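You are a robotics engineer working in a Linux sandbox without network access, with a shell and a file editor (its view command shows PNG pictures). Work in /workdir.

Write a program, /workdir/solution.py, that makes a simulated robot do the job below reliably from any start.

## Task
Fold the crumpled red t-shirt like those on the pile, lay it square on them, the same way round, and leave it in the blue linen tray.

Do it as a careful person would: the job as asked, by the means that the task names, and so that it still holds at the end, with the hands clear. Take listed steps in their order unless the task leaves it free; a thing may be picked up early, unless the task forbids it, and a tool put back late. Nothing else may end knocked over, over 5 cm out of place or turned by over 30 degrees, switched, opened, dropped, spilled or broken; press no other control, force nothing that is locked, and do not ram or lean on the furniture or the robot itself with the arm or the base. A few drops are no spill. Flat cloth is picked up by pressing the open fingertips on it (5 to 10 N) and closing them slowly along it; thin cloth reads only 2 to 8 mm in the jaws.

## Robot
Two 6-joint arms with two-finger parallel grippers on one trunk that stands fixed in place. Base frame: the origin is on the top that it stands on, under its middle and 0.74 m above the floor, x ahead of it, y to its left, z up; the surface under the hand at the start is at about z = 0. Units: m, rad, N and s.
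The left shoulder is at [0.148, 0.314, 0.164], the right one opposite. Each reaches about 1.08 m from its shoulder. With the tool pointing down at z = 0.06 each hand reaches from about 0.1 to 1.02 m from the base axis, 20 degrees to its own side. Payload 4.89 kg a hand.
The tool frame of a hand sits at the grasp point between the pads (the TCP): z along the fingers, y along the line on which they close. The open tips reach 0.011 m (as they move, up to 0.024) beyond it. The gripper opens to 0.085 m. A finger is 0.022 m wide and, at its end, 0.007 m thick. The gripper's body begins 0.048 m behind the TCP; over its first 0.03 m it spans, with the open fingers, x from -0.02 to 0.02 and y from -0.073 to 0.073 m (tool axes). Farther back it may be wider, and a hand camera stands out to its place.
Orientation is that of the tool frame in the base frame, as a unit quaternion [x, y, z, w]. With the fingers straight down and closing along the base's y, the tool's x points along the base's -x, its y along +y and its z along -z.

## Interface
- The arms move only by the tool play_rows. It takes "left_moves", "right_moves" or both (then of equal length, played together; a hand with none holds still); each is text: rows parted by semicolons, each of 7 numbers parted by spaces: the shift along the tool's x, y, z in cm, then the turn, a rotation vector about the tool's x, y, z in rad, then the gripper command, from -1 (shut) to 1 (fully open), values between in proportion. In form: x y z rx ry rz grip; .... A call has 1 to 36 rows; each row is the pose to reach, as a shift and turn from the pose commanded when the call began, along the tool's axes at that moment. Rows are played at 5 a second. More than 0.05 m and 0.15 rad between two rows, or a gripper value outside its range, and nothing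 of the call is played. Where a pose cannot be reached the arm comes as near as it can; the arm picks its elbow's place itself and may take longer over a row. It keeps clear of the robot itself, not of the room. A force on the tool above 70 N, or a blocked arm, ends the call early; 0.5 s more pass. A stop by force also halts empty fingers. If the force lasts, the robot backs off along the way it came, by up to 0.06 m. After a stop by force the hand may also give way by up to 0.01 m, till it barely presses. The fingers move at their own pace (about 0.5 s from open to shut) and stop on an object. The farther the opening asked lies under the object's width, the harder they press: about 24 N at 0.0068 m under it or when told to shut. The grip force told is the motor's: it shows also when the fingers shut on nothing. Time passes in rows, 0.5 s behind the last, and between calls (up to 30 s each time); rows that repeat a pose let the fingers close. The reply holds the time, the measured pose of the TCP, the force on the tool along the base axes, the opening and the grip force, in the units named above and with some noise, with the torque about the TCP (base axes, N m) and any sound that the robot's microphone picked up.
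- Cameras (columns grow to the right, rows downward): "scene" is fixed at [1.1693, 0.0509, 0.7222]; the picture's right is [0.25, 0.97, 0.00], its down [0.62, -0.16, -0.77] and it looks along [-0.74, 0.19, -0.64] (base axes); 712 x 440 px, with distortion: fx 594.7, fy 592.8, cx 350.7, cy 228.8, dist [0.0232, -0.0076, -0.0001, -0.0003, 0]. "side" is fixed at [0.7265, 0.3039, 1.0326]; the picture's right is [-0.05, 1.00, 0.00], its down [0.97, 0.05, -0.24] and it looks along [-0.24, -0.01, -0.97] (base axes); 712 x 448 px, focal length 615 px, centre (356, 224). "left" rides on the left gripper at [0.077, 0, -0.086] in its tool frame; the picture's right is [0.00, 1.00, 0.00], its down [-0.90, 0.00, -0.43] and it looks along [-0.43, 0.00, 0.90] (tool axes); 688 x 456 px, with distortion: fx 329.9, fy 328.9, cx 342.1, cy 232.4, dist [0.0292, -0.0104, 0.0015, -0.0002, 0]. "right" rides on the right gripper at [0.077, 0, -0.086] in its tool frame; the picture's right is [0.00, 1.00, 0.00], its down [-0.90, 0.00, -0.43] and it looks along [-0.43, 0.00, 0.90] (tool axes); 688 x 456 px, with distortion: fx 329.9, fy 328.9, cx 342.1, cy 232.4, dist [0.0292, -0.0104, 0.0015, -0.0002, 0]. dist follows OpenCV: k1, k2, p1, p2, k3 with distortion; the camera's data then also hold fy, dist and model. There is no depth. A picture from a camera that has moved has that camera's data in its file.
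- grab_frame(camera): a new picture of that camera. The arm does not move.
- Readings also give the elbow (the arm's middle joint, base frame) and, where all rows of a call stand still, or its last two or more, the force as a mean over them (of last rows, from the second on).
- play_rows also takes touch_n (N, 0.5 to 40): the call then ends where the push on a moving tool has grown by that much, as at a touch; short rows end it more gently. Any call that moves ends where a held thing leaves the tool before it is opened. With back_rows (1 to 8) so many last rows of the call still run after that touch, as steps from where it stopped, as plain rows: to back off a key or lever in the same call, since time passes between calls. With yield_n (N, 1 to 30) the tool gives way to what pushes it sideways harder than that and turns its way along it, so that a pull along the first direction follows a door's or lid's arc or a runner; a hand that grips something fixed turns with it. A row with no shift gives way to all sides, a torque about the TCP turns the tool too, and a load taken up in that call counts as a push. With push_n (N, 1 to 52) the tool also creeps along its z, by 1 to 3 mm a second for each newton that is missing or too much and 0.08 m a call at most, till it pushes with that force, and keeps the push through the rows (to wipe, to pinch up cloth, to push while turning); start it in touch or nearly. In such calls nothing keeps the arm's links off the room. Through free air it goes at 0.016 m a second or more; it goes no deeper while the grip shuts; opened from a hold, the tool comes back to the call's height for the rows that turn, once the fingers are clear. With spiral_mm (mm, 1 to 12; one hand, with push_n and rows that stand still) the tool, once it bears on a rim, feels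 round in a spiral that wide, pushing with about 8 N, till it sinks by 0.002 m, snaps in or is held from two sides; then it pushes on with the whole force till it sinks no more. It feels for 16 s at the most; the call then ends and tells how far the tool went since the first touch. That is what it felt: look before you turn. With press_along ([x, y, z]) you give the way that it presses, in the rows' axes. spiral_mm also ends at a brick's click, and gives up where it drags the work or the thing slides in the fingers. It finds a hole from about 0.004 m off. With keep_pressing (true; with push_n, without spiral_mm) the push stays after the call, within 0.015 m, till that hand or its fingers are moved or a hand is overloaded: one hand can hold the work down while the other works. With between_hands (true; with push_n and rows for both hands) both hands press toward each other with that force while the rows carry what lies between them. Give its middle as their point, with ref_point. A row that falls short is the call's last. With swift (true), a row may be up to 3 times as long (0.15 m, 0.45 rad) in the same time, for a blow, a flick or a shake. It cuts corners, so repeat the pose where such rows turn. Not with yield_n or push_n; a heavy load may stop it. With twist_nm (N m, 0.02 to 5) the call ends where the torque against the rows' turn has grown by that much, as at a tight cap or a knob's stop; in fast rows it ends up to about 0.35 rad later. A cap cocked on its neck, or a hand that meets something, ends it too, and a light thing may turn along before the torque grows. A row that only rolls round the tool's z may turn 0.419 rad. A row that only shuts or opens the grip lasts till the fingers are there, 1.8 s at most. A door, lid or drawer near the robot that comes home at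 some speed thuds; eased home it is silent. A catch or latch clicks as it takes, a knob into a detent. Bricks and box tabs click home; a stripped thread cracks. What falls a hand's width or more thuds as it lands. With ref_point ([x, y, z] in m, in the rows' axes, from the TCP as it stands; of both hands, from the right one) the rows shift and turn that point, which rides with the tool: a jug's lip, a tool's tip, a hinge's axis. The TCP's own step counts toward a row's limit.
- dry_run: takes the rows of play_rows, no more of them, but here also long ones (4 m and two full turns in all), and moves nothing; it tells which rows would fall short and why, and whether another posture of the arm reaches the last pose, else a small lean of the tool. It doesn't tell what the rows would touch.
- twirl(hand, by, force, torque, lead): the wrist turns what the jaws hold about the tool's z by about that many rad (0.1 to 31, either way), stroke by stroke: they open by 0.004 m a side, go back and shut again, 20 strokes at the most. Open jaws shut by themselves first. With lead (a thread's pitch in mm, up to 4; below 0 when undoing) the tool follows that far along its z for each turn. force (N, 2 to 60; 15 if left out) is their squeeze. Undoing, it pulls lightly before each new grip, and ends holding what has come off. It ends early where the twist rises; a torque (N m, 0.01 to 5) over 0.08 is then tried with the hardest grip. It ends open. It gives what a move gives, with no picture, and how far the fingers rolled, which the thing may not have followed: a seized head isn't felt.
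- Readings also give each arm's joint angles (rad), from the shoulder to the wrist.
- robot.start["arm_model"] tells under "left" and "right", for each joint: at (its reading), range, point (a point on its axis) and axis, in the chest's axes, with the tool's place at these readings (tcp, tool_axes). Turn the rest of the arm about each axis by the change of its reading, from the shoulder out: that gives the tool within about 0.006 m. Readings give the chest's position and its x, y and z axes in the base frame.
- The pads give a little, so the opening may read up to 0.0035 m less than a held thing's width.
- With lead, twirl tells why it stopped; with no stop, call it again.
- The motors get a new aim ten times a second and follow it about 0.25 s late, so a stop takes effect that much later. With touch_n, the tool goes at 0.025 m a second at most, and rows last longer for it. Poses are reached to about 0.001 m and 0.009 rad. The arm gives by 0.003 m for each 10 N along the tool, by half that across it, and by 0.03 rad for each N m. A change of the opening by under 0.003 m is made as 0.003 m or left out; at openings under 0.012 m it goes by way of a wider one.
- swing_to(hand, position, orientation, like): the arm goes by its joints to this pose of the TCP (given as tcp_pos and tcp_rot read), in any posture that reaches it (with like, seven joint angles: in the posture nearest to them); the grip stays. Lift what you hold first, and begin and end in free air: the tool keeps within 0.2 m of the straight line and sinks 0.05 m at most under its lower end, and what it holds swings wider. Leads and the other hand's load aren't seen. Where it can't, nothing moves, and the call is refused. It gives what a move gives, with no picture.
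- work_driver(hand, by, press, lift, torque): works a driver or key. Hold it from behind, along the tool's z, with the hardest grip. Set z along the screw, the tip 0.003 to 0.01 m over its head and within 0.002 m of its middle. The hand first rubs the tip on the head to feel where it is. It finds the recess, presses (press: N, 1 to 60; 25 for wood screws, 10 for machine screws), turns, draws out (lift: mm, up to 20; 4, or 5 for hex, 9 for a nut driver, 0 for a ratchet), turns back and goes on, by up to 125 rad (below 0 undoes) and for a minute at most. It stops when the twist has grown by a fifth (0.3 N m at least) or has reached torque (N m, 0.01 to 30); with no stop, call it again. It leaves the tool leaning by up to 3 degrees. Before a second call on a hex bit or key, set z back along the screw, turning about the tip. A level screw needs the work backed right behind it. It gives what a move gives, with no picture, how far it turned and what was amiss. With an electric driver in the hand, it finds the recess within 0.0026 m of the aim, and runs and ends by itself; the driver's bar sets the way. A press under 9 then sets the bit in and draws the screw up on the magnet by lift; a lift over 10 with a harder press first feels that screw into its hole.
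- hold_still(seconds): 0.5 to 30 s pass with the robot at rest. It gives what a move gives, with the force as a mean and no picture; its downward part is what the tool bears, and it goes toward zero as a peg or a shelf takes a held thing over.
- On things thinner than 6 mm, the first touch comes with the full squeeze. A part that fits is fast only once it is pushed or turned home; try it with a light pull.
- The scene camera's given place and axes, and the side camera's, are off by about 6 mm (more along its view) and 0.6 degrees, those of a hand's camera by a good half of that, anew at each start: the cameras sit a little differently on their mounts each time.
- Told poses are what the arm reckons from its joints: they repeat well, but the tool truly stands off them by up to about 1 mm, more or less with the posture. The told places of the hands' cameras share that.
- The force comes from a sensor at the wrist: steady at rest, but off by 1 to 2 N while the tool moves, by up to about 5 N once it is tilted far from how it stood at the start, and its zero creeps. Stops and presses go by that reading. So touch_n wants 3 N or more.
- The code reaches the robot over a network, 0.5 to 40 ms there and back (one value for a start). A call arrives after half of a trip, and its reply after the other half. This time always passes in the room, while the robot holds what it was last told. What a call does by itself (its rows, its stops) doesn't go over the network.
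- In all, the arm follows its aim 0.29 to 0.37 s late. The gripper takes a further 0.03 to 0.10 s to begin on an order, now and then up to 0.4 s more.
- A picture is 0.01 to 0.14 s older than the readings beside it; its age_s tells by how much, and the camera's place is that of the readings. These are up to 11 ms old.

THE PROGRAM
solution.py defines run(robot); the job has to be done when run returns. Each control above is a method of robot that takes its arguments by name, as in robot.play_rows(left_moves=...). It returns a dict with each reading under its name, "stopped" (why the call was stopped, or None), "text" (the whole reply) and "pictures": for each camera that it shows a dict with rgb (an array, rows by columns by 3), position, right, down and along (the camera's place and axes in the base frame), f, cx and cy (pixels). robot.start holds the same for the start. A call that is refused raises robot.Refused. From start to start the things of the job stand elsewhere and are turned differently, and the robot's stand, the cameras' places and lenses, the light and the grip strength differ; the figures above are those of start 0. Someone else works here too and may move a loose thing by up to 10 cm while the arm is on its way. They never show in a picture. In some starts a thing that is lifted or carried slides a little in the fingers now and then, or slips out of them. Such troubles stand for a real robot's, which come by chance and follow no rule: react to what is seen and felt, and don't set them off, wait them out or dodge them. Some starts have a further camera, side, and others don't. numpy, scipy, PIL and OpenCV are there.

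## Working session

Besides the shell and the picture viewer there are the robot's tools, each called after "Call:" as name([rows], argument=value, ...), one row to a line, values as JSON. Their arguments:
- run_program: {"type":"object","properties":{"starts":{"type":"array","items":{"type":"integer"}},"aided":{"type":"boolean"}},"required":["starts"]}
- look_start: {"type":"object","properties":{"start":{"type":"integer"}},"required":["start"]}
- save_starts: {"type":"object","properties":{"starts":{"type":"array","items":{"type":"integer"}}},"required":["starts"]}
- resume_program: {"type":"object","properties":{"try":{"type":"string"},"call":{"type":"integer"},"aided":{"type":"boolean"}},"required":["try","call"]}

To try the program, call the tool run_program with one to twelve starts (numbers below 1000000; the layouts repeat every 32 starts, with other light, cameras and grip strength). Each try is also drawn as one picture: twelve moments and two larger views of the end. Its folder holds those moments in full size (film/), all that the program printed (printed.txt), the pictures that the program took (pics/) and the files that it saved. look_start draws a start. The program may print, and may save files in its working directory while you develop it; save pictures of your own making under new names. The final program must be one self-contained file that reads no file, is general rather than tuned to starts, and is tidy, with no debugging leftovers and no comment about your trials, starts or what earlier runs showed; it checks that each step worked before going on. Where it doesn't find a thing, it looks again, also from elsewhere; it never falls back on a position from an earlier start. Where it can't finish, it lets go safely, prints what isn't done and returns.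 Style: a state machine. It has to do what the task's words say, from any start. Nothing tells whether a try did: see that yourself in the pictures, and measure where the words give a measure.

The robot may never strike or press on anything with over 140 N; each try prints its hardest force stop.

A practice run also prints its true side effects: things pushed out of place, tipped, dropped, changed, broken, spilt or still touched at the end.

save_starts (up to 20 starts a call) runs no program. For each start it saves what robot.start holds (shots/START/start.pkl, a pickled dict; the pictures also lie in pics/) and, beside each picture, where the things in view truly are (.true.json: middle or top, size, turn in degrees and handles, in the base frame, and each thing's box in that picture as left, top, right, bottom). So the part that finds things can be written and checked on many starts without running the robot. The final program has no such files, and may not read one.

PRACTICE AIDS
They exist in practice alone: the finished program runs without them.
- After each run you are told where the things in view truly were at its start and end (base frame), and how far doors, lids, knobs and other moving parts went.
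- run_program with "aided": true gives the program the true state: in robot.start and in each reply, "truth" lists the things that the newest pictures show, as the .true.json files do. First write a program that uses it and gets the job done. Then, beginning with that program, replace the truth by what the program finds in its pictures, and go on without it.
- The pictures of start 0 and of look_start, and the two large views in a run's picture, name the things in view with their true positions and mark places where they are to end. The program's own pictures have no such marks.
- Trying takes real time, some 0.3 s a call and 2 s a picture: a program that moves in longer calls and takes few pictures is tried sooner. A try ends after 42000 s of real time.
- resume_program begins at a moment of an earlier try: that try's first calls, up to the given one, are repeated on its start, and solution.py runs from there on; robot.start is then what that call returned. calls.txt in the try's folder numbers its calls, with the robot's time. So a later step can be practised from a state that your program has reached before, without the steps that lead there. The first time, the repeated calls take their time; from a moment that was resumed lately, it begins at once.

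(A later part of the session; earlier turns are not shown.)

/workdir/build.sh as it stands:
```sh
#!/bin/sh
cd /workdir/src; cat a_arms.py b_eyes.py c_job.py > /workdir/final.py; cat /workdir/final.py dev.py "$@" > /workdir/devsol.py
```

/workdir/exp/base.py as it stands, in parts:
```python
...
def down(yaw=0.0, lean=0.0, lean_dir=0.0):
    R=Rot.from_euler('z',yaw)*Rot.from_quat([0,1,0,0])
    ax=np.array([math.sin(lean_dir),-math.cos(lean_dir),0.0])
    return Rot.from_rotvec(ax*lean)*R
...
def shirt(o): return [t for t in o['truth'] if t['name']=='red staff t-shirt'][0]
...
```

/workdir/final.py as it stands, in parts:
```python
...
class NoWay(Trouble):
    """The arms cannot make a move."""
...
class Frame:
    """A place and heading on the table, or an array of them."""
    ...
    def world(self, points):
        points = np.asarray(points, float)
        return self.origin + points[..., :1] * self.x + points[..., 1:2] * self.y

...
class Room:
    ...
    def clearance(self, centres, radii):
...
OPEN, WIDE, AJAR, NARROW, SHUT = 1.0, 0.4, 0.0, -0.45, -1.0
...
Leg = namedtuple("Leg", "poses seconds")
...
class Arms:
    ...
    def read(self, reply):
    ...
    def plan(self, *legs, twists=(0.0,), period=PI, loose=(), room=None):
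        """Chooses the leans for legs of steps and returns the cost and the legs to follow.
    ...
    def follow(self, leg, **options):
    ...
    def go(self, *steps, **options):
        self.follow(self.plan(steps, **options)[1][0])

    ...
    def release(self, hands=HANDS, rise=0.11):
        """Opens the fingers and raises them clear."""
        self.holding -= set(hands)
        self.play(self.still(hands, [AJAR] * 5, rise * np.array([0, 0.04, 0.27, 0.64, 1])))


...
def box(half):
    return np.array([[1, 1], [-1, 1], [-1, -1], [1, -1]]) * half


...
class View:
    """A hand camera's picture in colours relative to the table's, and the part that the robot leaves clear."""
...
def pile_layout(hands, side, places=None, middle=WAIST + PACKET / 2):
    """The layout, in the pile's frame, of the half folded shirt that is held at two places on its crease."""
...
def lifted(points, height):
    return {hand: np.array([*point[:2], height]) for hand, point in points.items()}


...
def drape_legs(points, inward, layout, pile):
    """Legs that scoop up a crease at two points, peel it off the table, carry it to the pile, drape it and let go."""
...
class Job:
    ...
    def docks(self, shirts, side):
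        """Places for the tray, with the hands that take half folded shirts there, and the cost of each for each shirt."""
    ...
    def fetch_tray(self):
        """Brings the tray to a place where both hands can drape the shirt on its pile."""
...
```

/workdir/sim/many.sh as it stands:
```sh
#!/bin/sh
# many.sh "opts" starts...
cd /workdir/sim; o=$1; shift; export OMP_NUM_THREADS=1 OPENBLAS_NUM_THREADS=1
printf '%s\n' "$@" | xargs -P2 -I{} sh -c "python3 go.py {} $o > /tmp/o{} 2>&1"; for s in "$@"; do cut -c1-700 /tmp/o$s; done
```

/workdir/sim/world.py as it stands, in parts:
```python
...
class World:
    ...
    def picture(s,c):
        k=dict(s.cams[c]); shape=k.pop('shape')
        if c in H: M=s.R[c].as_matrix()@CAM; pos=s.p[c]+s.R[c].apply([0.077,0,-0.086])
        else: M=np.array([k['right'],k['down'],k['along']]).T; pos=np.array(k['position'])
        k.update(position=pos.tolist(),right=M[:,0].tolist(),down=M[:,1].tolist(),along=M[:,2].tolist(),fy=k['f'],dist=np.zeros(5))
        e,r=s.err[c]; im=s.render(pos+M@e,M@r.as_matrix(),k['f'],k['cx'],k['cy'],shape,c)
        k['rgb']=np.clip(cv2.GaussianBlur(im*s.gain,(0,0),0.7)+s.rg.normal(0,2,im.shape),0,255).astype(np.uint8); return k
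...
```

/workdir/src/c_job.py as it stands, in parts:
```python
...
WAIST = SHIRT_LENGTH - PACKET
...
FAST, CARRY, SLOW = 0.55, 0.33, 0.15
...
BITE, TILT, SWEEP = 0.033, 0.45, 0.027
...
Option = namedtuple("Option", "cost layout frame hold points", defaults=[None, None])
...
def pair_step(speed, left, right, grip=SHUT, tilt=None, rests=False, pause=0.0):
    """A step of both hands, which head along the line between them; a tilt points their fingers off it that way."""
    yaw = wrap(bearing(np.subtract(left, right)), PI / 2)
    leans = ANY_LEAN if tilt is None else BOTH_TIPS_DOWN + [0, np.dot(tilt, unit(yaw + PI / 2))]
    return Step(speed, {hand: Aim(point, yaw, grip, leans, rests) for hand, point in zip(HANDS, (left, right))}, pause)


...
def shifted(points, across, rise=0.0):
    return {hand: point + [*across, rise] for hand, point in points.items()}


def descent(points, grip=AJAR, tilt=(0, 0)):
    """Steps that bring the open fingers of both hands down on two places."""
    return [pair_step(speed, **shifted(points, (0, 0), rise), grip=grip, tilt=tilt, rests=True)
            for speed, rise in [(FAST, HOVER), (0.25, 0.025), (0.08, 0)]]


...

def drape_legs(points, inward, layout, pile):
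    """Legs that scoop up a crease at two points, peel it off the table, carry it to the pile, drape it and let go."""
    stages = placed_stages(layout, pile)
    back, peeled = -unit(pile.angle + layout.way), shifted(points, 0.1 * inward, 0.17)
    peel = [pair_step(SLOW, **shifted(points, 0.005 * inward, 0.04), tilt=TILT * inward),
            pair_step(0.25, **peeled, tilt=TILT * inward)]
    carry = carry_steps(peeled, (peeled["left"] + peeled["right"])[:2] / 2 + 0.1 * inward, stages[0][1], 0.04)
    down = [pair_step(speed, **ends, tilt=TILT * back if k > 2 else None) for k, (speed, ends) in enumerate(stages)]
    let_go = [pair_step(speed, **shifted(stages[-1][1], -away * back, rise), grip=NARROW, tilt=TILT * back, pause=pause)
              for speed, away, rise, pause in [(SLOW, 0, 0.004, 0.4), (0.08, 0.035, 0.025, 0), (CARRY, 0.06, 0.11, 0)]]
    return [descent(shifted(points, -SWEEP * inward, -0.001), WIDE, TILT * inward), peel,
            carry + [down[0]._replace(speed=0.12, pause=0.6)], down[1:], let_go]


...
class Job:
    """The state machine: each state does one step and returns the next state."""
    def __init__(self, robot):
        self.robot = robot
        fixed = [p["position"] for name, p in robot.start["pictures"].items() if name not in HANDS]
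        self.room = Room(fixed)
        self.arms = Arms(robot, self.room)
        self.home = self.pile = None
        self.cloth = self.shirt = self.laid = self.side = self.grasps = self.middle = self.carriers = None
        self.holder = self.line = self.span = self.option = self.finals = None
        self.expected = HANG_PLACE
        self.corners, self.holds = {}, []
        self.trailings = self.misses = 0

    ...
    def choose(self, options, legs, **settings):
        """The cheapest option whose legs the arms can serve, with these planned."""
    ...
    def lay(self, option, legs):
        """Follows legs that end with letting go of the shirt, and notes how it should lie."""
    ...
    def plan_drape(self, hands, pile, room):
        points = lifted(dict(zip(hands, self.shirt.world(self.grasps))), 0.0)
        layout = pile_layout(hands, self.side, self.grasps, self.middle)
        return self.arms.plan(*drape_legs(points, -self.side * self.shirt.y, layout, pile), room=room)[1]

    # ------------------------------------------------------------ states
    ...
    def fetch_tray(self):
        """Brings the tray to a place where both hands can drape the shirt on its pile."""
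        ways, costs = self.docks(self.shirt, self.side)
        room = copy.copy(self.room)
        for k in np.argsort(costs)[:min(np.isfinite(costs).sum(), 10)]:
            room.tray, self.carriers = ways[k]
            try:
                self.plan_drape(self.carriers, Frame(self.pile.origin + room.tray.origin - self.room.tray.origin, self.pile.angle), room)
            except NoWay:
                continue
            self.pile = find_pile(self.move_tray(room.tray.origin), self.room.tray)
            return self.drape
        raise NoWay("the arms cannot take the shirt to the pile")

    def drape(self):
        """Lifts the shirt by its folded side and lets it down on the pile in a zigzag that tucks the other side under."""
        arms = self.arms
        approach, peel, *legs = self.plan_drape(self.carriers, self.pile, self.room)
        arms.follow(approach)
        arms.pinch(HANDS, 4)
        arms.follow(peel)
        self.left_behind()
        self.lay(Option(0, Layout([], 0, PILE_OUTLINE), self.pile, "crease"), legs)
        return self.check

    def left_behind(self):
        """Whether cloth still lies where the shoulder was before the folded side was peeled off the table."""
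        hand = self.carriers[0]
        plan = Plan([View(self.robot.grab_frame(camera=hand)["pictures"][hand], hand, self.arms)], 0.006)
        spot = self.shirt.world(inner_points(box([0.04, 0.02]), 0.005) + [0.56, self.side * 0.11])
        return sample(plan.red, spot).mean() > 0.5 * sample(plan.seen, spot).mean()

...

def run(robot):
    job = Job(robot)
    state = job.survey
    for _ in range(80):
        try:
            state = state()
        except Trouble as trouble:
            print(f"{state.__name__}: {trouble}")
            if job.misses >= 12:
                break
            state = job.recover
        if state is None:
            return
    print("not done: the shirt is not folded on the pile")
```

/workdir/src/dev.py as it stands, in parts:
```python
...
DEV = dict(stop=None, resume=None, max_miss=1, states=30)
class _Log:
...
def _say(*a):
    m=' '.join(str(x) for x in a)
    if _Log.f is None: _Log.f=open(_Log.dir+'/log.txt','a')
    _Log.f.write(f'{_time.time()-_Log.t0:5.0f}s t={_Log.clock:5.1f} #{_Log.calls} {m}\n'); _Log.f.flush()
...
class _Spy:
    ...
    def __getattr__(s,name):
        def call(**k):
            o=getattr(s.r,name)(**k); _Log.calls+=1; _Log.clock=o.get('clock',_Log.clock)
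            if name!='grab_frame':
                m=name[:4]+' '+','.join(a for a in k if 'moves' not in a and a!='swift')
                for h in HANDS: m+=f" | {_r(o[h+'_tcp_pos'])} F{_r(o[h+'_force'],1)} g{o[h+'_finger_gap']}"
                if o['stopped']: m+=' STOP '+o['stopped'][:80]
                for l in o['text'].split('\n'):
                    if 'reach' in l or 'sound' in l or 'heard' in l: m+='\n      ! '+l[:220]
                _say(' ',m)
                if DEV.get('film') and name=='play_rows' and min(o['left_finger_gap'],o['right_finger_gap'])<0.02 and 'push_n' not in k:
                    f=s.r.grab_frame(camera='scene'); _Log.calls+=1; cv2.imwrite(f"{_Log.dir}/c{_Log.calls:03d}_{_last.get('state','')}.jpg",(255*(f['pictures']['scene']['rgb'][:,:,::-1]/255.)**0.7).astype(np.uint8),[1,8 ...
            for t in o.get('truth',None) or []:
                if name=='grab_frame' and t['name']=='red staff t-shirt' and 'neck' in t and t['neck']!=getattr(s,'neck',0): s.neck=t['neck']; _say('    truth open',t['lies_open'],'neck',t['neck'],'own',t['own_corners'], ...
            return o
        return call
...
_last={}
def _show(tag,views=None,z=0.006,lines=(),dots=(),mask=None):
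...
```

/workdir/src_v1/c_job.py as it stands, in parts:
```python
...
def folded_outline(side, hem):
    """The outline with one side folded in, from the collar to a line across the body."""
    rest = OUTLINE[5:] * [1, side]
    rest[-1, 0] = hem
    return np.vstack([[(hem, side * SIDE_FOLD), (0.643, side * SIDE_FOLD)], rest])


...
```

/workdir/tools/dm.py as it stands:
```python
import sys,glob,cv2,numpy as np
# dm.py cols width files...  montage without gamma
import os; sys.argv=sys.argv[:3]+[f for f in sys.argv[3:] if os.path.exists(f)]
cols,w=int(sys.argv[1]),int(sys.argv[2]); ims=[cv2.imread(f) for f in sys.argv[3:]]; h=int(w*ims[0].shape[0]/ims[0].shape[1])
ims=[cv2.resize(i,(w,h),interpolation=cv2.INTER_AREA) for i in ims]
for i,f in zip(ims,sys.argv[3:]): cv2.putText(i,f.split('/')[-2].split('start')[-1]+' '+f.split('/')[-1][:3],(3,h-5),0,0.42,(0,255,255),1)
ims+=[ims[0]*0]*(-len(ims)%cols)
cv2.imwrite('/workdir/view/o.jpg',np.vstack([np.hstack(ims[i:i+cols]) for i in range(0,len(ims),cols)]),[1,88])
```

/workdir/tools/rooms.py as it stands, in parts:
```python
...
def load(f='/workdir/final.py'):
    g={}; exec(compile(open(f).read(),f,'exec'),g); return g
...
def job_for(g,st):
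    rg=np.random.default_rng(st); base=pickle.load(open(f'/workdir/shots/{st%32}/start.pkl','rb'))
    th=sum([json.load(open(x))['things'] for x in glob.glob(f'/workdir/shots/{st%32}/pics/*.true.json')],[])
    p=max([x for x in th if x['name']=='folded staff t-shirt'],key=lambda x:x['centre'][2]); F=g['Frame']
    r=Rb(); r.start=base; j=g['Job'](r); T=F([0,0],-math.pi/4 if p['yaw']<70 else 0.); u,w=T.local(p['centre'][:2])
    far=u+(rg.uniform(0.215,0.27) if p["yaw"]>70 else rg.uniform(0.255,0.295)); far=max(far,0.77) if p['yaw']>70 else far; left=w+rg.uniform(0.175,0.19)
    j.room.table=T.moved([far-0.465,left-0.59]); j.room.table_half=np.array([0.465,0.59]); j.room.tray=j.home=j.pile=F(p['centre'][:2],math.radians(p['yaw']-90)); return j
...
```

```bash
cd /workdir; python3 - <<'E'
import re
p='src/c_job.py'; s=open(p).read()
s=s.replace("""        for k in np.argsort(costs)[:min(np.isfinite(costs).sum(), 10)]:""","""        for k in np.argsort(costs[:, 0])[:min(np.isfinite(costs).sum(), 10)]:""")
open(p,'w').write(s)
E
./build.sh; time sim/many.sh "states=9 'flat=(0.5,-0.06,-100,1)'" 2 12; cat tools/rooms.py | head -40; ls shots/4/pics shots/9/pics; python3 - <<'E'
import json,glob
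for s in range(32):
    th=sum([json.load(open(g))['things'] for g in glob.glob(f'/workdir/shots/{s}/pics/*.true.json')],[])
    p=max([x for x in th if x['name']=='folded staff t-shirt'],key=lambda x:x['centre'][2]); h=[x for x in th if x['name']=='red staff t-shirt'][0]
    print(s,p['centre'],p['yaw'],h['centre'],sorted({x['name'] for x in th}-{'folded staff t-shirt','red staff t-shirt'}) if s in(4,9,23,28,29) else '')
E
```

```text
2 16s t=33 (np.False_, 'tray 0.000 edges(near far right left) [ 18.9 -17.4  60.8 -58. ] fill 0.02 neck [-0.071 -0.664  0.003] up False top 0.344') []
   survey assess fold_side fold_hem measure fetch_tray [fetch_tray the arms cannot take the shirt to the pile] recover assess pull_out
12 15s t=34 (np.False_, 'tray 0.000 edges(near far right left) [  6.7 -23.9  64.1 -58.2] fill 0.07 neck [-0.18  -0.753  0.002] up False top 0.323') []
   survey assess fold_side fold_hem measure fetch_tray [fetch_tray the arms cannot take the shirt to the pile] recover assess pull_out
import pickle,json,glob,math,numpy as np,cv2,sys
def load(f='/workdir/final.py'):
    g={}; exec(compile(open(f).read(),f,'exec'),g); return g
class Rb:
    class Refused(Exception): pass
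def job_for(g,st):
    rg=np.random.default_rng(st); base=pickle.load(open(f'/workdir/shots/{st%32}/start.pkl','rb'))
    th=sum([json.load(open(x))['things'] for x in glob.glob(f'/workdir/shots/{st%32}/pics/*.true.json')],[])
    p=max([x for x in th if x['name']=='folded staff t-shirt'],key=lambda x:x['centre'][2]); F=g['Frame']
    r=Rb(); r.start=base; j=g['Job'](r); T=F([0,0],-math.pi/4 if p['yaw']<70 else 0.); u,w=T.local(p['centre'][:2])
    far=u+(rg.uniform(0.215,0.27) if p["yaw"]>70 else rg.uniform(0.255,0.295)); far=max(far,0.77) if p['yaw']>70 else far; left=w+rg.uniform(0.175,0.19)
    j.room.table=T.moved([far-0.465,left-0.59]); j.room.table_half=np.array([0.465,0.59]); j.room.tray=j.home=j.pile=F(p['centre'][:2],math.radians(p['yaw']-90)); return j
def px(p): p=np.asarray(p); return np.stack([(0.85-p[...,1])*220,(0.95-p[...,0])*220],-1).round().astype(np.int32)
def draw(g,j,tag=''):
    im=np.full((270,350,3),90,np.uint8); r=j.room
    cv2.fillPoly(im,[px(r.table.world(g['box'](r.table_half)))],(230,230,230)); cv2.fillPoly(im,[px(r.tray.world(g['box'](g['TRAY_HALF'])))],(200,120,60))
    for c,rad in(((0,0),.05),((.06,.42),.075),((.06,-.42),.075)): cv2.circle(im,tuple(map(int,px(c))),int(rad*220),(0,0,0),-1)
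    cv2.putText(im,tag,(3,14),0,0.45,(0,255,255),1); return im
def show(ims,cols=4):
    ims=ims+[ims[0]*0]*(-len(ims)%cols); cv2.imwrite('/workdir/view/o.jpg',np.vstack([np.hstack(ims[i:i+cols]) for i in range(0,len(ims),cols)]))
shots/4/pics:
000_left.json
000_left.png
000_left.true.json
000_right.json
000_right.png
000_right.true.json
000_scene.json
000_scene.png
000_scene.true.json
000_side.json
000_side.png
000_side.true.json

shots/9/pics:
000_left.json
000_left.png
000_left.true.json
000_right.json
000_right.png
000_right.true.json
000_scene.json
000_scene.png
000_scene.true.json
000_side.json
000_side.png
000_side.true.json
0 [0.548, 0.479, 0.033] 87.0 [0.56, 0.015, 0.039] 
1 [0.58, 0.543, 0.033] 91.0 [0.572, 0.05, 0.039] 
2 [0.556, 0.485, 0.033] 93.0 [0.632, 0.009, 0.039] 
3 [0.634, 0.528, 0.033] 93.0 [0.699, 0.075, 0.039] 
4 [0.528, 0.293, 0.033] 50.0 [0.259, -0.034, 0.039] ['blue linen tray', 'blue linen tray inside', 'burger press plunger']
5 [0.579, 0.43, 0.033] 87.0 [0.663, 0.045, 0.039] 
6 [0.589, 0.43, 0.033] 92.0 [0.648, 0.033, 0.039] 
7 [0.552, 0.485, 0.033] 89.0 [0.637, 0.125, 0.039] 
8 [0.531, 0.54, 0.033] 91.0 [0.631, 0.158, 0.039] 
9 [0.567, 0.341, 0.033] 47.0 [0.268, 0.051, 0.039] ['blue linen tray', 'blue linen tray inside', 'burger press plunger']
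10 [0.583, 0.435, 0.033] 91.0 [0.614, 0.038, 0.039] 
11 [0.636, 0.387, 0.033] 93.0 [0.701, 0.014, 0.039] 
12 [0.581, 0.479, 0.033] 91.0 [0.684, 0.105, 0.039] 
13 [0.562, 0.539, 0.033] 91.0 [0.668, 0.123, 0.039] 
14 [0.619, 0.435, 0.033] 91.0 [0.684, -0.061, 0.039] 
15 [0.624, 0.48, 0.033] 91.0 [0.63, 0.102, 0.039] 
16 [0.562, 0.477, 0.033] 96.0 [0.688, 0.089, 0.039] 
17 [0.582, 0.535, 0.033] 92.0 [0.651, 0.098, 0.039] 
18 [0.566, 0.534, 0.033] 91.0 [0.618, 0.13, 0.039] 
19 [0.579, 0.429, 0.033] 90.0 [0.637, -0.035, 0.039] 
20 [0.625, 0.485, 0.033] 93.0 [0.65, -0.008, 0.039] 
21 [0.629, 0.377, 0.033] 93.0 [0.656, -0.059, 0.039] 
22 [0.609, 0.38, 0.033] 93.0 [0.64, -0.015, 0.039] 
23 [0.532, 0.299, 0.033] 46.0 [0.235, -0.057, 0.039] ['blue linen tray', 'blue linen tray inside', 'burger press plunger']
24 [0.628, 0.381, 0.033] 87.0 [0.668, -0.021, 0.039] 
25 [0.596, 0.543, 0.033] 90.0 [0.58, 0.138, 0.039] 
26 [0.629, 0.528, 0.033] 95.0 [0.675, 0.138, 0.039] 
27 [0.598, 0.438, 0.033] 92.0 [0.591, 0.036, 0.039] 
28 [0.562, 0.334, 0.033] 49.0 [0.266, -0.008, 0.039] ['blue linen tray', 'blue linen tray inside', 'salad spinner', 'salad spinner basket', 'salad spinner crank', 'salad spinner lid']
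29 [0.528, 0.291, 0.033] 42.0 [0.27, -0.107, 0.039] ['blue linen tray', 'blue linen tray inside', 'burger press plunger', 'mince ball', 'salad spinner', 'salad spinner basket', 'salad spinner crank', 'salad spinner lid', 'side plate']
30 [0.586, 0.485, 0.033] 90.0 [0.652, 0.042, 0.039] 
31 [0.632, 0.488, 0.033] 91.0 [0.637, 0.103, 0.039] 
real	0m17.959s
user	0m31.987s
sys	0m0.945s
```

```bash
cd /workdir; cat tools/pl.py | head -60; cat > tools/why.py <<'E'
import sys,pickle,numpy as np; sys.path.insert(0,'/workdir/tools'); from rooms import *
def restore(g,f,st):
    S=pickle.load(open(f,'rb')); job=job_for(g,st); Frame=g['Frame']
    F=lambda v:Frame(*v[1:]) if isinstance(v,tuple) and v[:1]==('F',) else v
    job.__dict__.update({k:F(v) for k,v in S['job'].items()}); job.room.__dict__.update({k:F(v) for k,v in S['room'].items()}); job.arms.pose=S['pose']; job.arms.holding=S['holding']
    if S['cloth']: job.cloth=g['Cloth'].__new__(g['Cloth']); job.cloth.__dict__.update(S['cloth']); job.cloth.evidence=1.0*job.cloth.mask-job.cloth.clear
    return job
def why(g,legs,room):
    for hand in g['HANDS']:
        for turn in(0,np.pi,-np.pi):
            out=[]
            for leg in legs:
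                for st in leg:
                    if hand not in st.aims: continue
                    a=st.aims[hand]; a=a._replace(yaw=a.yaw+turn,leans=a.leans*(-1)**round(turn/np.pi)); P=g['aimed'](a); sh,lee=g['arm_shape'](hand,P); gap=room.clearance(sh[:,g['MOVING']],g['RADII'][g['MOVING']]).min(1)
                    L=np.c_[lee,gap/0.015]; k=L.min(1).argmax(); out.append('.' if L[k].min()>0 else 'SfRwTiC'[L[k].argmin()])
                out.append('|')
            print('  ',hand,round(turn,1),''.join(out))
E
python3 - <<'E'
import sys,glob,copy; sys.path.insert(0,'/workdir/tools'); from why import *
g=load(); j=restore(g,glob.glob('/workdir/sim/out/2/s*fetch_tray.pkl')[0],2); globals().update({k:g[k] for k in g if not k.startswith('__')})
ways,costs=j.docks(j.shirt,j.side); print(j.side,j.shirt.origin,j.shirt.angle,costs.ravel().round(1))
room=copy.copy(j.room)
for k in np.argsort(costs[:,0])[:3]:
    room.tray,hands=ways[k]; pile=Frame(j.pile.origin+room.tray.origin-j.room.tray.origin,j.pile.angle)
    points=lifted(dict(zip(hands,j.shirt.world(j.grasps))),0.0); layout=pile_layout(hands,j.side,j.grasps,j.middle)
    legs=drape_legs(points,-j.side*j.shirt.y,layout,pile); print(hands,room.tray.origin,points); why(g,legs,room)
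    print([round(float(s.aims['left'].yaw),2) for l in legs for s in l])
E
```

```text
import sys,time; sys.path.insert(0,'/workdir/tools'); from replay import *; from rooms import *
import json,os
g=load(); ims=[]
def put(j,tag,opts,outline,side=0):
    im=draw(g,j,tag+(f' {opts[0].cost:.1f}' if opts else ' -'))
    if opts:
        o=opts[0]; F=o.frame; cv2.polylines(im,[px(F.world(outline))],True,(0,0,200),2)
        for h,cc in(('left',(0,200,0)),('right',(0,140,255))):
            P=px([F.world(p[h]) for _,p in o.layout.stages]); cv2.polylines(im,[P],False,cc,1); cv2.circle(im,tuple(map(int,P[-1])),3,cc,-1)
        if side: d,c=j.docks(F,side); D,hs=d[c.argmin()]; cv2.polylines(im,[px(D.world(g['box'](g['TRAY_HALF'])))],True,(200,60,0),1); cv2.putText(im,f'{hs[0]} {c.min():.1f}',(3,262),0,0.45,(0,255,255),1)
    ims.append(im)
for a in sys.argv[1:]:
    st,*b=a.split(':'); st=int(st); j=job_for(g,st); j.room.tray=j.home.moved([-float(b[0]),-float(b[1]) if len(b)>1 else 0]) if b else j.home; j.span=0.76; t=time.time()
    put(j,f'{st} diag',sorted([o for L in g['rough_layouts'](0.76) for o in g['placements'](L,j.room,j.diagonal_goal)],key=lambda o:o.cost),np.array([[0,.38],[0,-.38],[-.42,-.12],[-.42,.12]]))
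    for nm,c in [('hemL-',{'left':('hem',-1),'right':('sleeve',-1)}),('hemL+',{'left':('hem',1),'right':('sleeve',1)}),('hemR+',{'right':('hem',1),'left':('sleeve',1)}),('hemR-',{'right':('hem',-1),'left':('sleeve',-1)})]:
        s=c['left'][1]; put(j,nm,g['placements'](g['side_layout']((c['left'],c['right'])),j.room,lambda f:j.fold_goal(f,s)),g['folded_outline'](s,0),s)
    print(st,round(time.time()-t,1),end='; ')
show(ims,5)
1 [0.59993285 0.27609897] 4.467405047189921 [ inf  inf  inf  inf  inf 14.5 10.2  6.8  4.4  3.3  4.5  inf  inf  inf
  inf]
('right', 'left') [0.56865697 0.24170842] {'right': array([ 0.58054826, -0.2529082 ,  0.        ]), 'left': array([ 0.62673131, -0.05271885,  0.        ])}
   left 0 ...|..|......|....|...|
   left 3.1 TTT|TT|TTTT..|....|...|
   left -3.1 ...|..|......|..TT|TTT|
   right 0 ...|..|......|....|.CS|
   right 3.1 TTT|TT|TT....|....|.CS|
   right -3.1 ...|..|....TT|.TTT|TTT|
[1.34, 1.34, 1.34, 1.34, 1.34, 1.34, 1.34, 0.91, 0.48, 0.05, 0.05, 0.05, 0.05, 0.05, 0.05, 0.05, 0.05, 0.05]
('right', 'left') [0.56723396 0.27167465] {'right': array([ 0.58054826, -0.2529082 ,  0.        ]), 'left': array([ 0.62673131, -0.05271885,  0.        ])}
   left 0 ...|..|......|....|...|
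   left 3.1 TTT|TT|TTTT..|....|...|
   left -3.1 ...|..|......|..TT|TTT|
   right 0 ...|..|......|...S|SSS|
   right 3.1 TTT|TT|TT....|...C|CSS|
   right -3.1 ...|..|...TTT|.TTS|SST|
[1.34, 1.34, 1.34, 1.34, 1.34, 1.34, 1.34, 0.91, 0.48, 0.05, 0.05, 0.05, 0.05, 0.05, 0.05, 0.05, 0.05, 0.05]
('right', 'left') [0.57007998 0.21174219] {'right': array([ 0.58054826, -0.2529082 ,  0.        ]), 'left': array([ 0.62673131, -0.05271885,  0.        ])}
   left 0 ...|..|......|....|...|
   left 3.1 TTT|TT|TTTT..|....|...|
   left -3.1 ...|..|....T.|..TT|TTT|
   right 0 ...|..|......|....|..S|
   right 3.1 TTT|TT|TT....|....|..S|
   right -3.1 ...|..|....ST|.TTT|TTT|
[1.34, 1.34, 1.34, 1.34, 1.34, 1.34, 1.34, 0.91, 0.48, 0.05, 0.05, 0.05, 0.05, 0.05, 0.05, 0.05, 0.05, 0.05]
```

```bash
cd /workdir; python3 - <<'E'
p='src/c_job.py'; s=open(p).read()
s=s.replace("""    let_go = [pair_step(speed, **shifted(stages[-1][1], -away * back, rise), grip=NARROW, tilt=TILT * back, pause=pause)
              for speed, away, rise, pause in [(SLOW, 0, 0.004, 0.4), (0.08, 0.035, 0.025, 0), (CARRY, 0.06, 0.11, 0)]]
    return [descent(shifted(points, -SWEEP * inward, -0.001), WIDE, TILT * inward), peel,
            carry + [down[0]._replace(speed=0.12, pause=0.6)], down[1:], let_go]
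""","""    let_go = [pair_step(speed, **shifted(stages[-1][1], -away * back, rise), grip=NARROW, tilt=tilt, pause=pause)
              for speed, away, rise, tilt, pause in [(SLOW, 0, 0.004, TILT * back, 0.4), (0.08, 0.03, 0.025, TILT * back, 0),
                                                     (CARRY, 0.02, 0.11, None, 0)]]
    return [descent(shifted(points, -SWEEP * inward, -0.001), WIDE, TILT * inward), peel,
            carry + [down[0]._replace(speed=0.12, pause=0.6)], down[1:], let_go]
""")
s=s.replace("""        arms.follow(peel)
        self.left_behind()
        self.lay(""","""        arms.follow(peel)
        if self.left_behind() and self.scoops < 3:
            self.scoops += 1
            arms.follow(Leg(peel.poses[::-1] + 0.006 * np.eye(7)[2], peel.seconds[-1] - peel.seconds[::-1]))
            arms.release()
            return self.measure
        self.lay(""")
s=s.replace("self.trailings = self.misses = 0","self.trailings = self.scoops = self.misses = 0")
open(p,'w').write(s)
p='src/dev.py'; s=open(p).read()
s=s.replace("""            for t in o.get('truth',None) or []:
""","""            for t in o.get('truth',None) or []:
                if name=='grab_frame' and t['name']=='red staff t-shirt': _last['truth']=t
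""")
s=s.replace("def run(robot):\n    robot=_Spy","""_lb0=Job.left_behind
def _lb(s):
    _last['truth']=None; _V=View.__init__; got=[]
    def v(o,*a): _V(o,*a); got.append(o)
    View.__init__=v; r=_lb0(s); View.__init__=_V; spot=s.shirt.world(box([0.04,0.02])+[0.56,s.side*0.11])
    _show('peel',got,0.006,[spot,s.shirt.world(folded_outline(s.side,WAIST))]); n=f"{_Log.dir}/r{_Log.calls:03d}_peel0"; cv2.imwrite(n+'.jpg',got[0].picture['rgb'][:,:,::-1],[1,95])
    _pickle.dump(({k:x for k,x in got[0].picture.items() if k!='rgb'},cv2.imencode('.png',got[0].layers[...,3].astype(np.uint8))[1]),open(n+'.pkl','wb'))
    t=_last['truth']; _say('  left_behind',r,'scoop',BITE,TILT,SWEEP,'truth',t and t.get('neck'))
    if t and 'neck' in t: r=t['neck'][2]<0.02
    if r and DEV.get('scoops'): globals().update(zip(('BITE','TILT','SWEEP'),DEV['scoops'][s.scoops%len(DEV['scoops'])]))
    return r
Job.left_behind=_lb
def run(robot):
    robot=_Spy""")
open(p,'w').write(s)
E
./build.sh; time sim/many.sh "states=9 'flat=(0.5,-0.06,-100,1)'" 2 12; grep -h left_behind sim/out/2/log.txt sim/out/12/log.txt; ls sim/out/2
```

```text
2 31s t=69 (np.False_, 'tray 0.016 edges(near far right left) [-3.   5.5  1.5 -0.1] fill 0.85 neck [-0.148 -0.023  0.045] up True top 0.085') [(31.5, 'HIT box2 left -0.000 at [0.58 0.52 0.02]')]
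   survey assess fold_side fold_hem measure fetch_tray drape check finish
12 15s t=34 (np.False_, 'tray 0.000 edges(near far right left) [  6.7 -23.9  64.1 -58.2] fill 0.07 neck [-0.18  -0.753  0.002] up False top 0.323') []
   survey assess fold_side fold_hem measure fetch_tray [fetch_tray the arms cannot take the shirt to the pile] recover assess pull_out
   22s t= 43.0 #36   left_behind False scoop 0.033 0.45 0.027 truth None
d01_pile.jpg
d02_table.jpg
d03_fold_side.jpg
d04_fold_hem.jpg
d05_pile.jpg
d06_drape.jpg
d07_peel.jpg
d08_check.jpg
film.jpg
log.txt
r036_peel0.jpg
r036_peel0.pkl
s000_survey.pkl
s005_assess.pkl
s008_fold_side.pkl
s012_fold_hem.pkl
s022_measure.pkl
s025_fetch_tray.pkl
s032_drape.pkl
s039_check.pkl
s042_finish.pkl
real	0m32.266s
user	0m44.240s
sys	0m0.967s
```

```bash
cd /workdir; cat > /tmp/w.py <<'E'
import sys,glob,copy; sys.path.insert(0,'/workdir/tools'); from why import *
st=int(sys.argv[1]); g=load(); j=restore(g,glob.glob(f'/workdir/sim/out/{st}/s*fetch_tray.pkl')[0],st); globals().update({k:g[k] for k in g if not k.startswith('__')})
ways,costs=j.docks(j.shirt,j.side); print(j.side,j.shirt.origin,j.shirt.angle,costs.ravel().round(1))
room=copy.copy(j.room)
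for k in np.argsort(costs[:,0])[:3]:
    room.tray,hands=ways[k]; pile=Frame(j.pile.origin+room.tray.origin-j.room.tray.origin,j.pile.angle)
    points=lifted(dict(zip(hands,j.shirt.world(j.grasps))),0.0); layout=pile_layout(hands,j.side,j.grasps,j.middle)
    legs=drape_legs(points,-j.side*j.shirt.y,layout,pile); print(hands,room.tray.origin,points); why(g,legs,room)
E
python3 /tmp/w.py 12; rm -f view/o.jpg; python3 tools/dm.py 2 900 sim/out/2/d06_drape.jpg sim/out/2/d07_peel.jpg sim/out/2/d08_check.jpg sim/out/2/r036_peel0.jpg
```

```text
1 [0.59116031 0.28450727] 4.480130386994165 [ inf  inf  inf  inf  inf 15.6 11.1  7.5  4.9  4.   inf  inf  inf  inf
  inf]
('right', 'left') [0.58458839 0.23493293] {'right': array([ 0.57779159, -0.24773641,  0.        ]), 'left': array([ 0.62127764, -0.04759222,  0.        ])}
   left 0 ...|..|......|....|...|
   left 3.1 TTT|TT|TTTT..|....|...|
   left -3.1 ...|..|......|..TT|TT.|
   right 0 ...|..|......|...S|SS.|
   right 3.1 TTT|TT|TT....|....|.S.|
   right -3.1 ...|..|....TT|.TST|TTT|
('right', 'left') [0.5840549  0.26492819] {'right': array([ 0.57779159, -0.24773641,  0.        ]), 'left': array([ 0.62127764, -0.04759222,  0.        ])}
   left 0 ...|..|......|....|...|
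   left 3.1 TTT|TT|TTTT..|....|...|
   left -3.1 ...|..|......|..TT|TT.|
   right 0 ...|..|......|...S|SS.|
   right 3.1 TTT|TT|TT....|...S|SS.|
   right -3.1 ...|..|...TTT|.TTT|TTT|
('right', 'left') [0.5835214  0.29492345] {'right': array([ 0.57779159, -0.24773641,  0.        ]), 'left': array([ 0.62127764, -0.04759222,  0.        ])}
   left 0 ...|..|......|....|...|
   left 3.1 TTT|TT|TTT...|....|...|
   left -3.1 ...|..|......|..TT|TT.|
   right 0 ...|..|......|..SC|SS.|
   right 3.1 TTT|TT|TT....|..SS|SS.|
   right -3.1 ...|..|...TTT|.TTS|STT|
```

View /workdir/view/o.jpg

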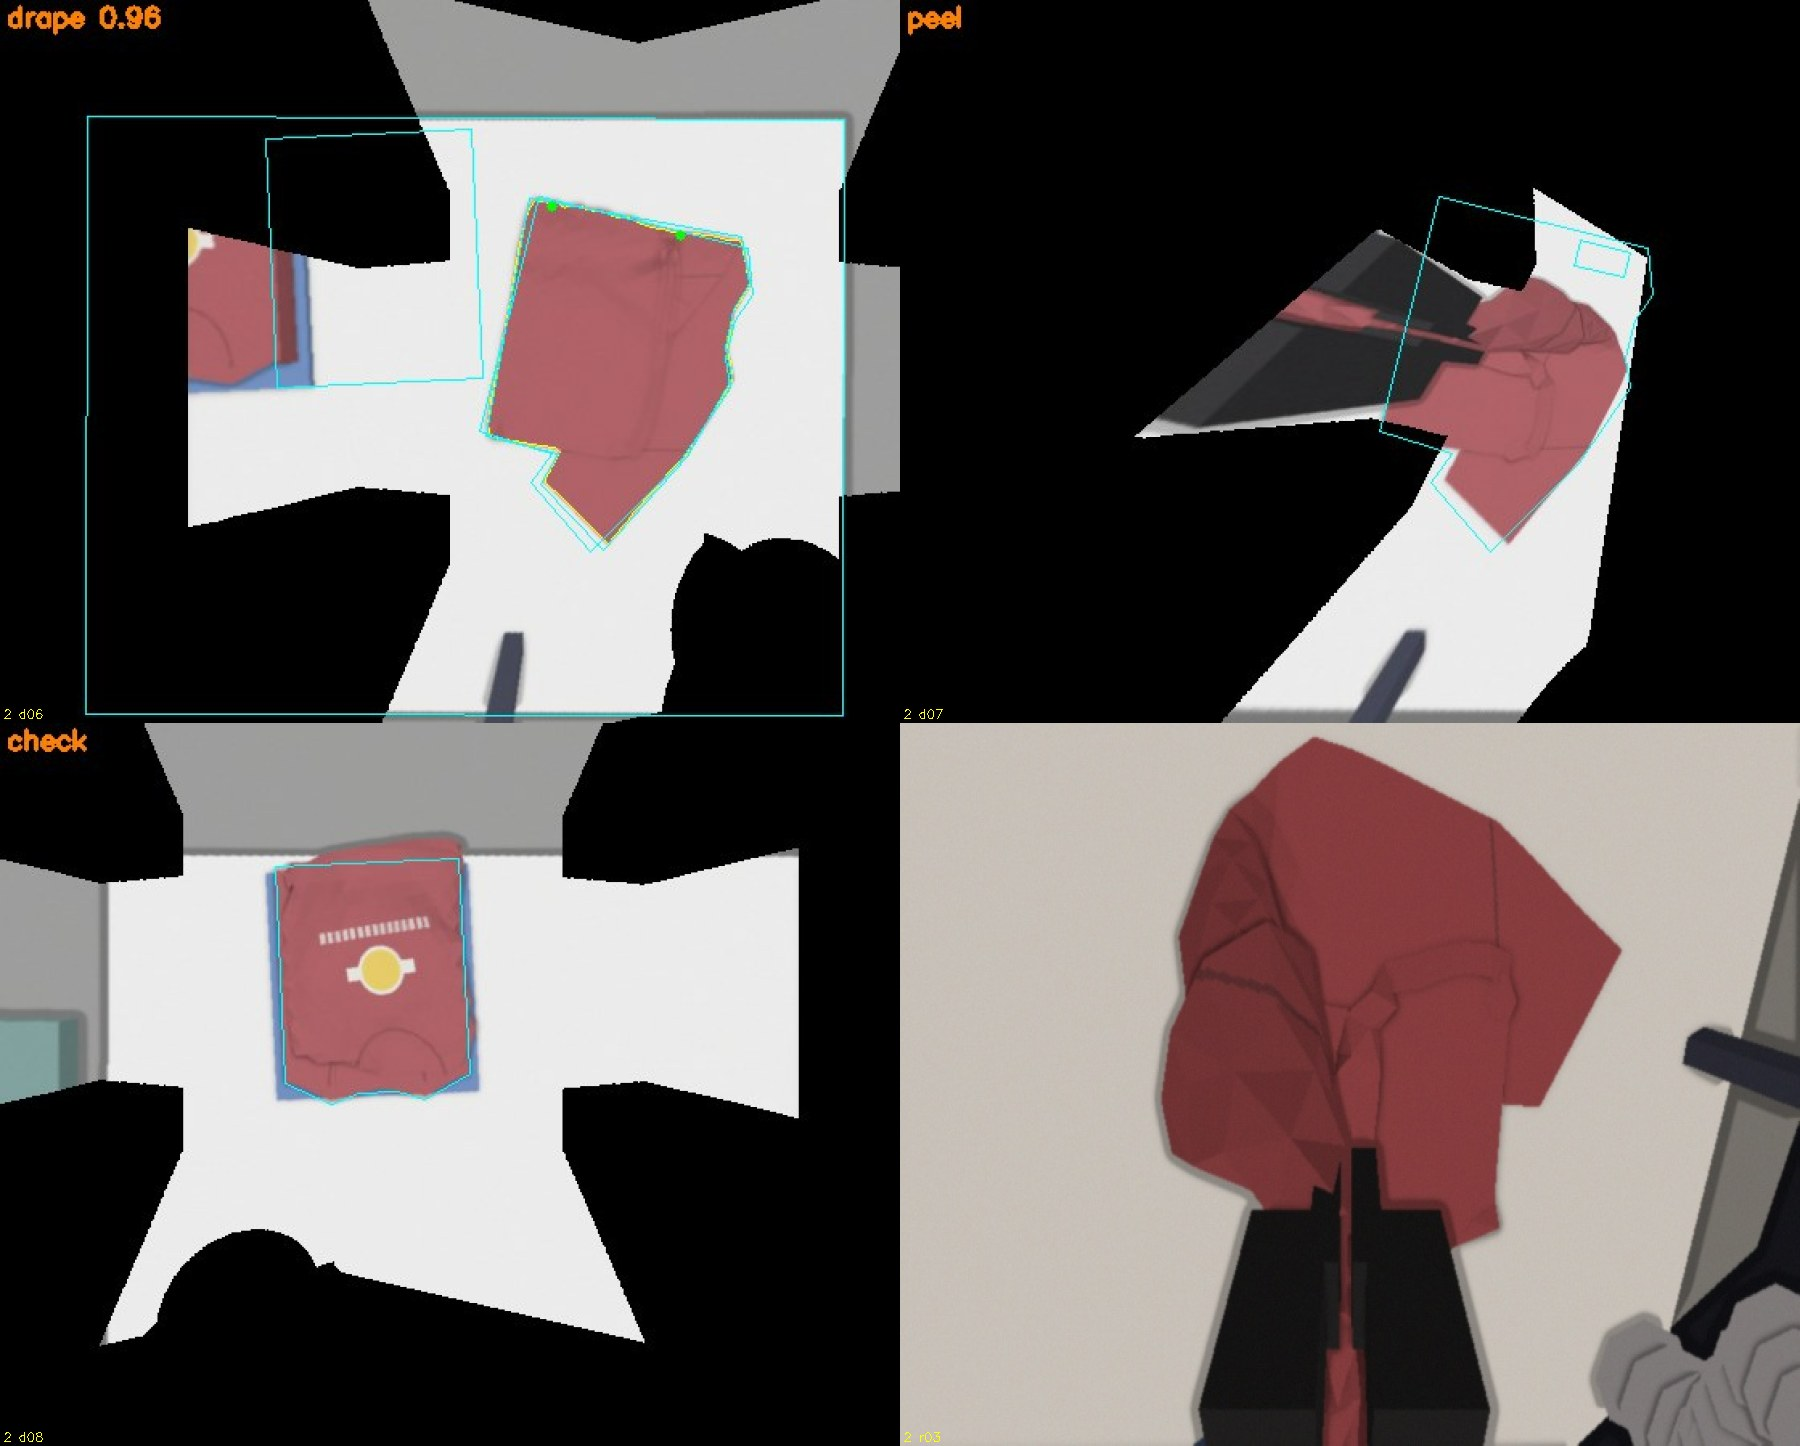

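```bash
cd /workdir; python3 - <<'E'
p='src/c_job.py'; s=open(p).read()
s=s.replace('''def drape_legs(points, inward, layout, pile):
    """Legs that scoop up a crease at two points, peel it off the table, carry it to the pile, drape it and let go."""''','''def drape_legs(points, inward, layout, pile, last_tilt):
    """Legs that scoop up a crease at two points, peel it off the table, carry it to the pile, drape it and let go."""''')
s=s.replace("tilt=TILT * back if k > 2 else None","tilt=last_tilt * back if k > 2 else None")
s=s.replace("[(SLOW, 0, 0.004, TILT * back, 0.4), (0.08, 0.03, 0.025, TILT * back, 0),\n                                                     (CARRY, 0.02, 0.11, None, 0)]]",
"[(SLOW, 0, 0.004, last_tilt * back, 0.4),\n                                                     (0.08, 0.03, 0.025, last_tilt * back, 0), (CARRY, 0.02, 0.11, None, 0)]]")
s=s.replace("""        return self.arms.plan(*drape_legs(points, -self.side * self.shirt.y, layout, pile), room=room)[1]
""","""        option, legs = self.choose([Option(-tilt, layout, pile) for tilt in (0.45, 0.2, 0)],
                                   lambda option: drape_legs(points, -self.side * self.shirt.y, layout, pile, -option.cost), room=room)
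        if not option:
            raise NoWay("the arms cannot take the shirt to the pile")
        return legs
""")
open(p,'w').write(s)
E
sed -i 's/layout,pile); print/layout,pile,0.45); print/' /tmp/w.py
./build.sh; time sim/many.sh "states=9 'flat=(0.5,-0.06,-100,1)'" 12 21;  time sim/many.sh "states=9 'flat=(0.5,-0.06,90,1)'" 3 7; sed -n 120p runs/005_start0/solution.py | cut -c1-900
```

```text
12 27s t=69 (np.False_, 'tray 0.016 edges(near far right left) [-2.  -0.5  2.5 -0.4] fill 0.85 neck [-0.158 -0.025  0.044] up True top 0.086') [(31.7, 'HIT box2 left -0.000 at [0.6  0.53 0.02]')]
   survey assess fold_side fold_hem measure fetch_tray drape check finish
21 8s t=13 (np.False_, 'tray 0.000 edges(near far right left) [  5.6  -3.4  30.4 -22.8] fill 0.71 neck [-0.068 -0.268  0.02 ] up False top 0.061') [(10.1, 'slip left 26 N'), (12.7, 'slip right 26 N')]
   survey assess fold_side spread [spread the cloth slipped out of the left hand] recover [recover the cloth slipped out of the right hand]
3 17s t=42 (np.False_, 'tray 0.000 edges(near far right left) [ 17.1   2.8  69.7 -32.8] fill 0.35 neck [-0.051 -0.822  0.002] up False top 0.019') []
   survey assess fold_side spread draw_flat assess spread draw_flat assess
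7 19s t=43 (np.False_, 'tray 0.000 edges(near far right left) [ 17.1   8.3  72.3 -32.4] fill 0.30 neck [-0.157 -0.555  0.002] up False top 0.041') []
   survey assess fold_side spread draw_flat assess spread draw_flat assess
CENTRES = {0: [0.56, 0.015], 1: [0.572, 0.05], 2: [0.632, 0.009], 3: [0.699, 0.075], 4: [0.259, -0.034], 5: [0.663, 0.045], 6: [0.648, 0.033], 7: [0.637, 0.125], 8: [0.631, 0.158], 9: [0.268, 0.051], 10: [0.614, 0.038], 11: [0.701, 0.014], 12: [0.684, 0.105], 13: [0.668, 0.123], 14: [0.684, -0.061], 15: [0.63, 0.102], 16: [0.688, 0.089], 17: [0.651, 0.098], 18: [0.618, 0.13], 19: [0.637, -0.035], 20: [0.65, -0.008], 21: [0.656, -0.059], 22: [0.64, -0.015], 23: [0.235, -0.057], 24: [0.668, -0.021], 25: [0.58, 0.138], 26: [0.675, 0.138], 27: [0.591, 0.036], 28: [0.266, -0.008], 29: [0.27, -0.107], 30: [0.652, 0.042], 31: [0.637, 0.103]}
real	0m28.739s
user	0m39.934s
sys	0m0.894s

real	0m20.579s
user	0m36.553s
sys	0m1.348s
```

```bash
cd /workdir; grep -v "play\|edge" sim/out/3/log.txt | cut -c1-330 | tail -n 22; rm -f view/o.jpg; python3 tools/dm.py 3 660 sim/out/3/d0[345]*.jpg sim/out/7/d0[345]*.jpg
```

```text
    2s t=  3.4 #5   tray (0.635,0.526,182.8) seen 1.00
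    2s t=  3.4 #5   pile (0.633,0.528,3.0)
    2s t=  3.4 #5   table (0.391,0.121,-0.0) [0.465, 0.587]
    3s t=  3.4 #5   cloth area 0.320 hidden 0.0000 up False letters False at [0.502, -0.066]
    3s t=  3.4 #5 STATE assess
    3s t=  5.1 #8   cloth area 0.320 hidden 0.0000 up False letters False at [0.501, -0.065]
    3s t=  5.1 #8   match (0.503,-0.397,90.0) iou 0.983
    3s t=  5.1 #8   align (0.502,-0.393,90.0) mm [7, 4, 5, 3, 4, 3, 3, 3, 4, 7, 8, 10, 9, 9, 7, 10, 9, 9, 4, 4, 5, 4, 4, 3, 3, 4, 6, 3, 3, 3, 3, 3, 3, 3, 3, 5]
    4s t=  5.1 #8 STATE fold_side
    4s t=  5.1 #8 STATE spread
    9s t= 15.4 #11 STATE draw_flat
   11s t= 22.3 #14 STATE assess
   11s t= 24.4 #17   cloth area 0.284 hidden 0.0000 up False letters False at [0.472, -0.031]
   11s t= 24.4 #17   match (0.746,0.145,214.2) iou 0.838
   11s t= 24.4 #17   align (0.726,0.119,211.0) mm [2, 11, 7, 3, 6, 12, 16, 16, 52, 75, 70, 73, 62, 64, 54, 56, 47, 39, 8, 6, 3, 3, 8, 13, 17, 21, 31, 3, 4, 5, 4, 3, 3, 5, 9, 14]
   12s t= 24.4 #17 STATE spread
   15s t= 33.7 #20 STATE draw_flat
   16s t= 40.1 #23 STATE assess
   17s t= 42.4 #26   cloth area 0.280 hidden 0.0000 up False letters False at [0.608, 0.01]
   17s t= 42.4 #26   match (0.603,0.337,274.0) iou 0.911
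   17s t= 42.4 #26   align (0.584,0.343,273.4) mm [64, 21, 4, 2, 2, 3, 3, 4, 5, 2, 3, 3, 4, 3, 2, 5, 9, 12, 21, 22, 22, 19, 23, 28, 34, 39, 47, 15, 7, 13, 23, 25, 31, 18, 24, 43]
   17s t= 42.4 #26 END
```

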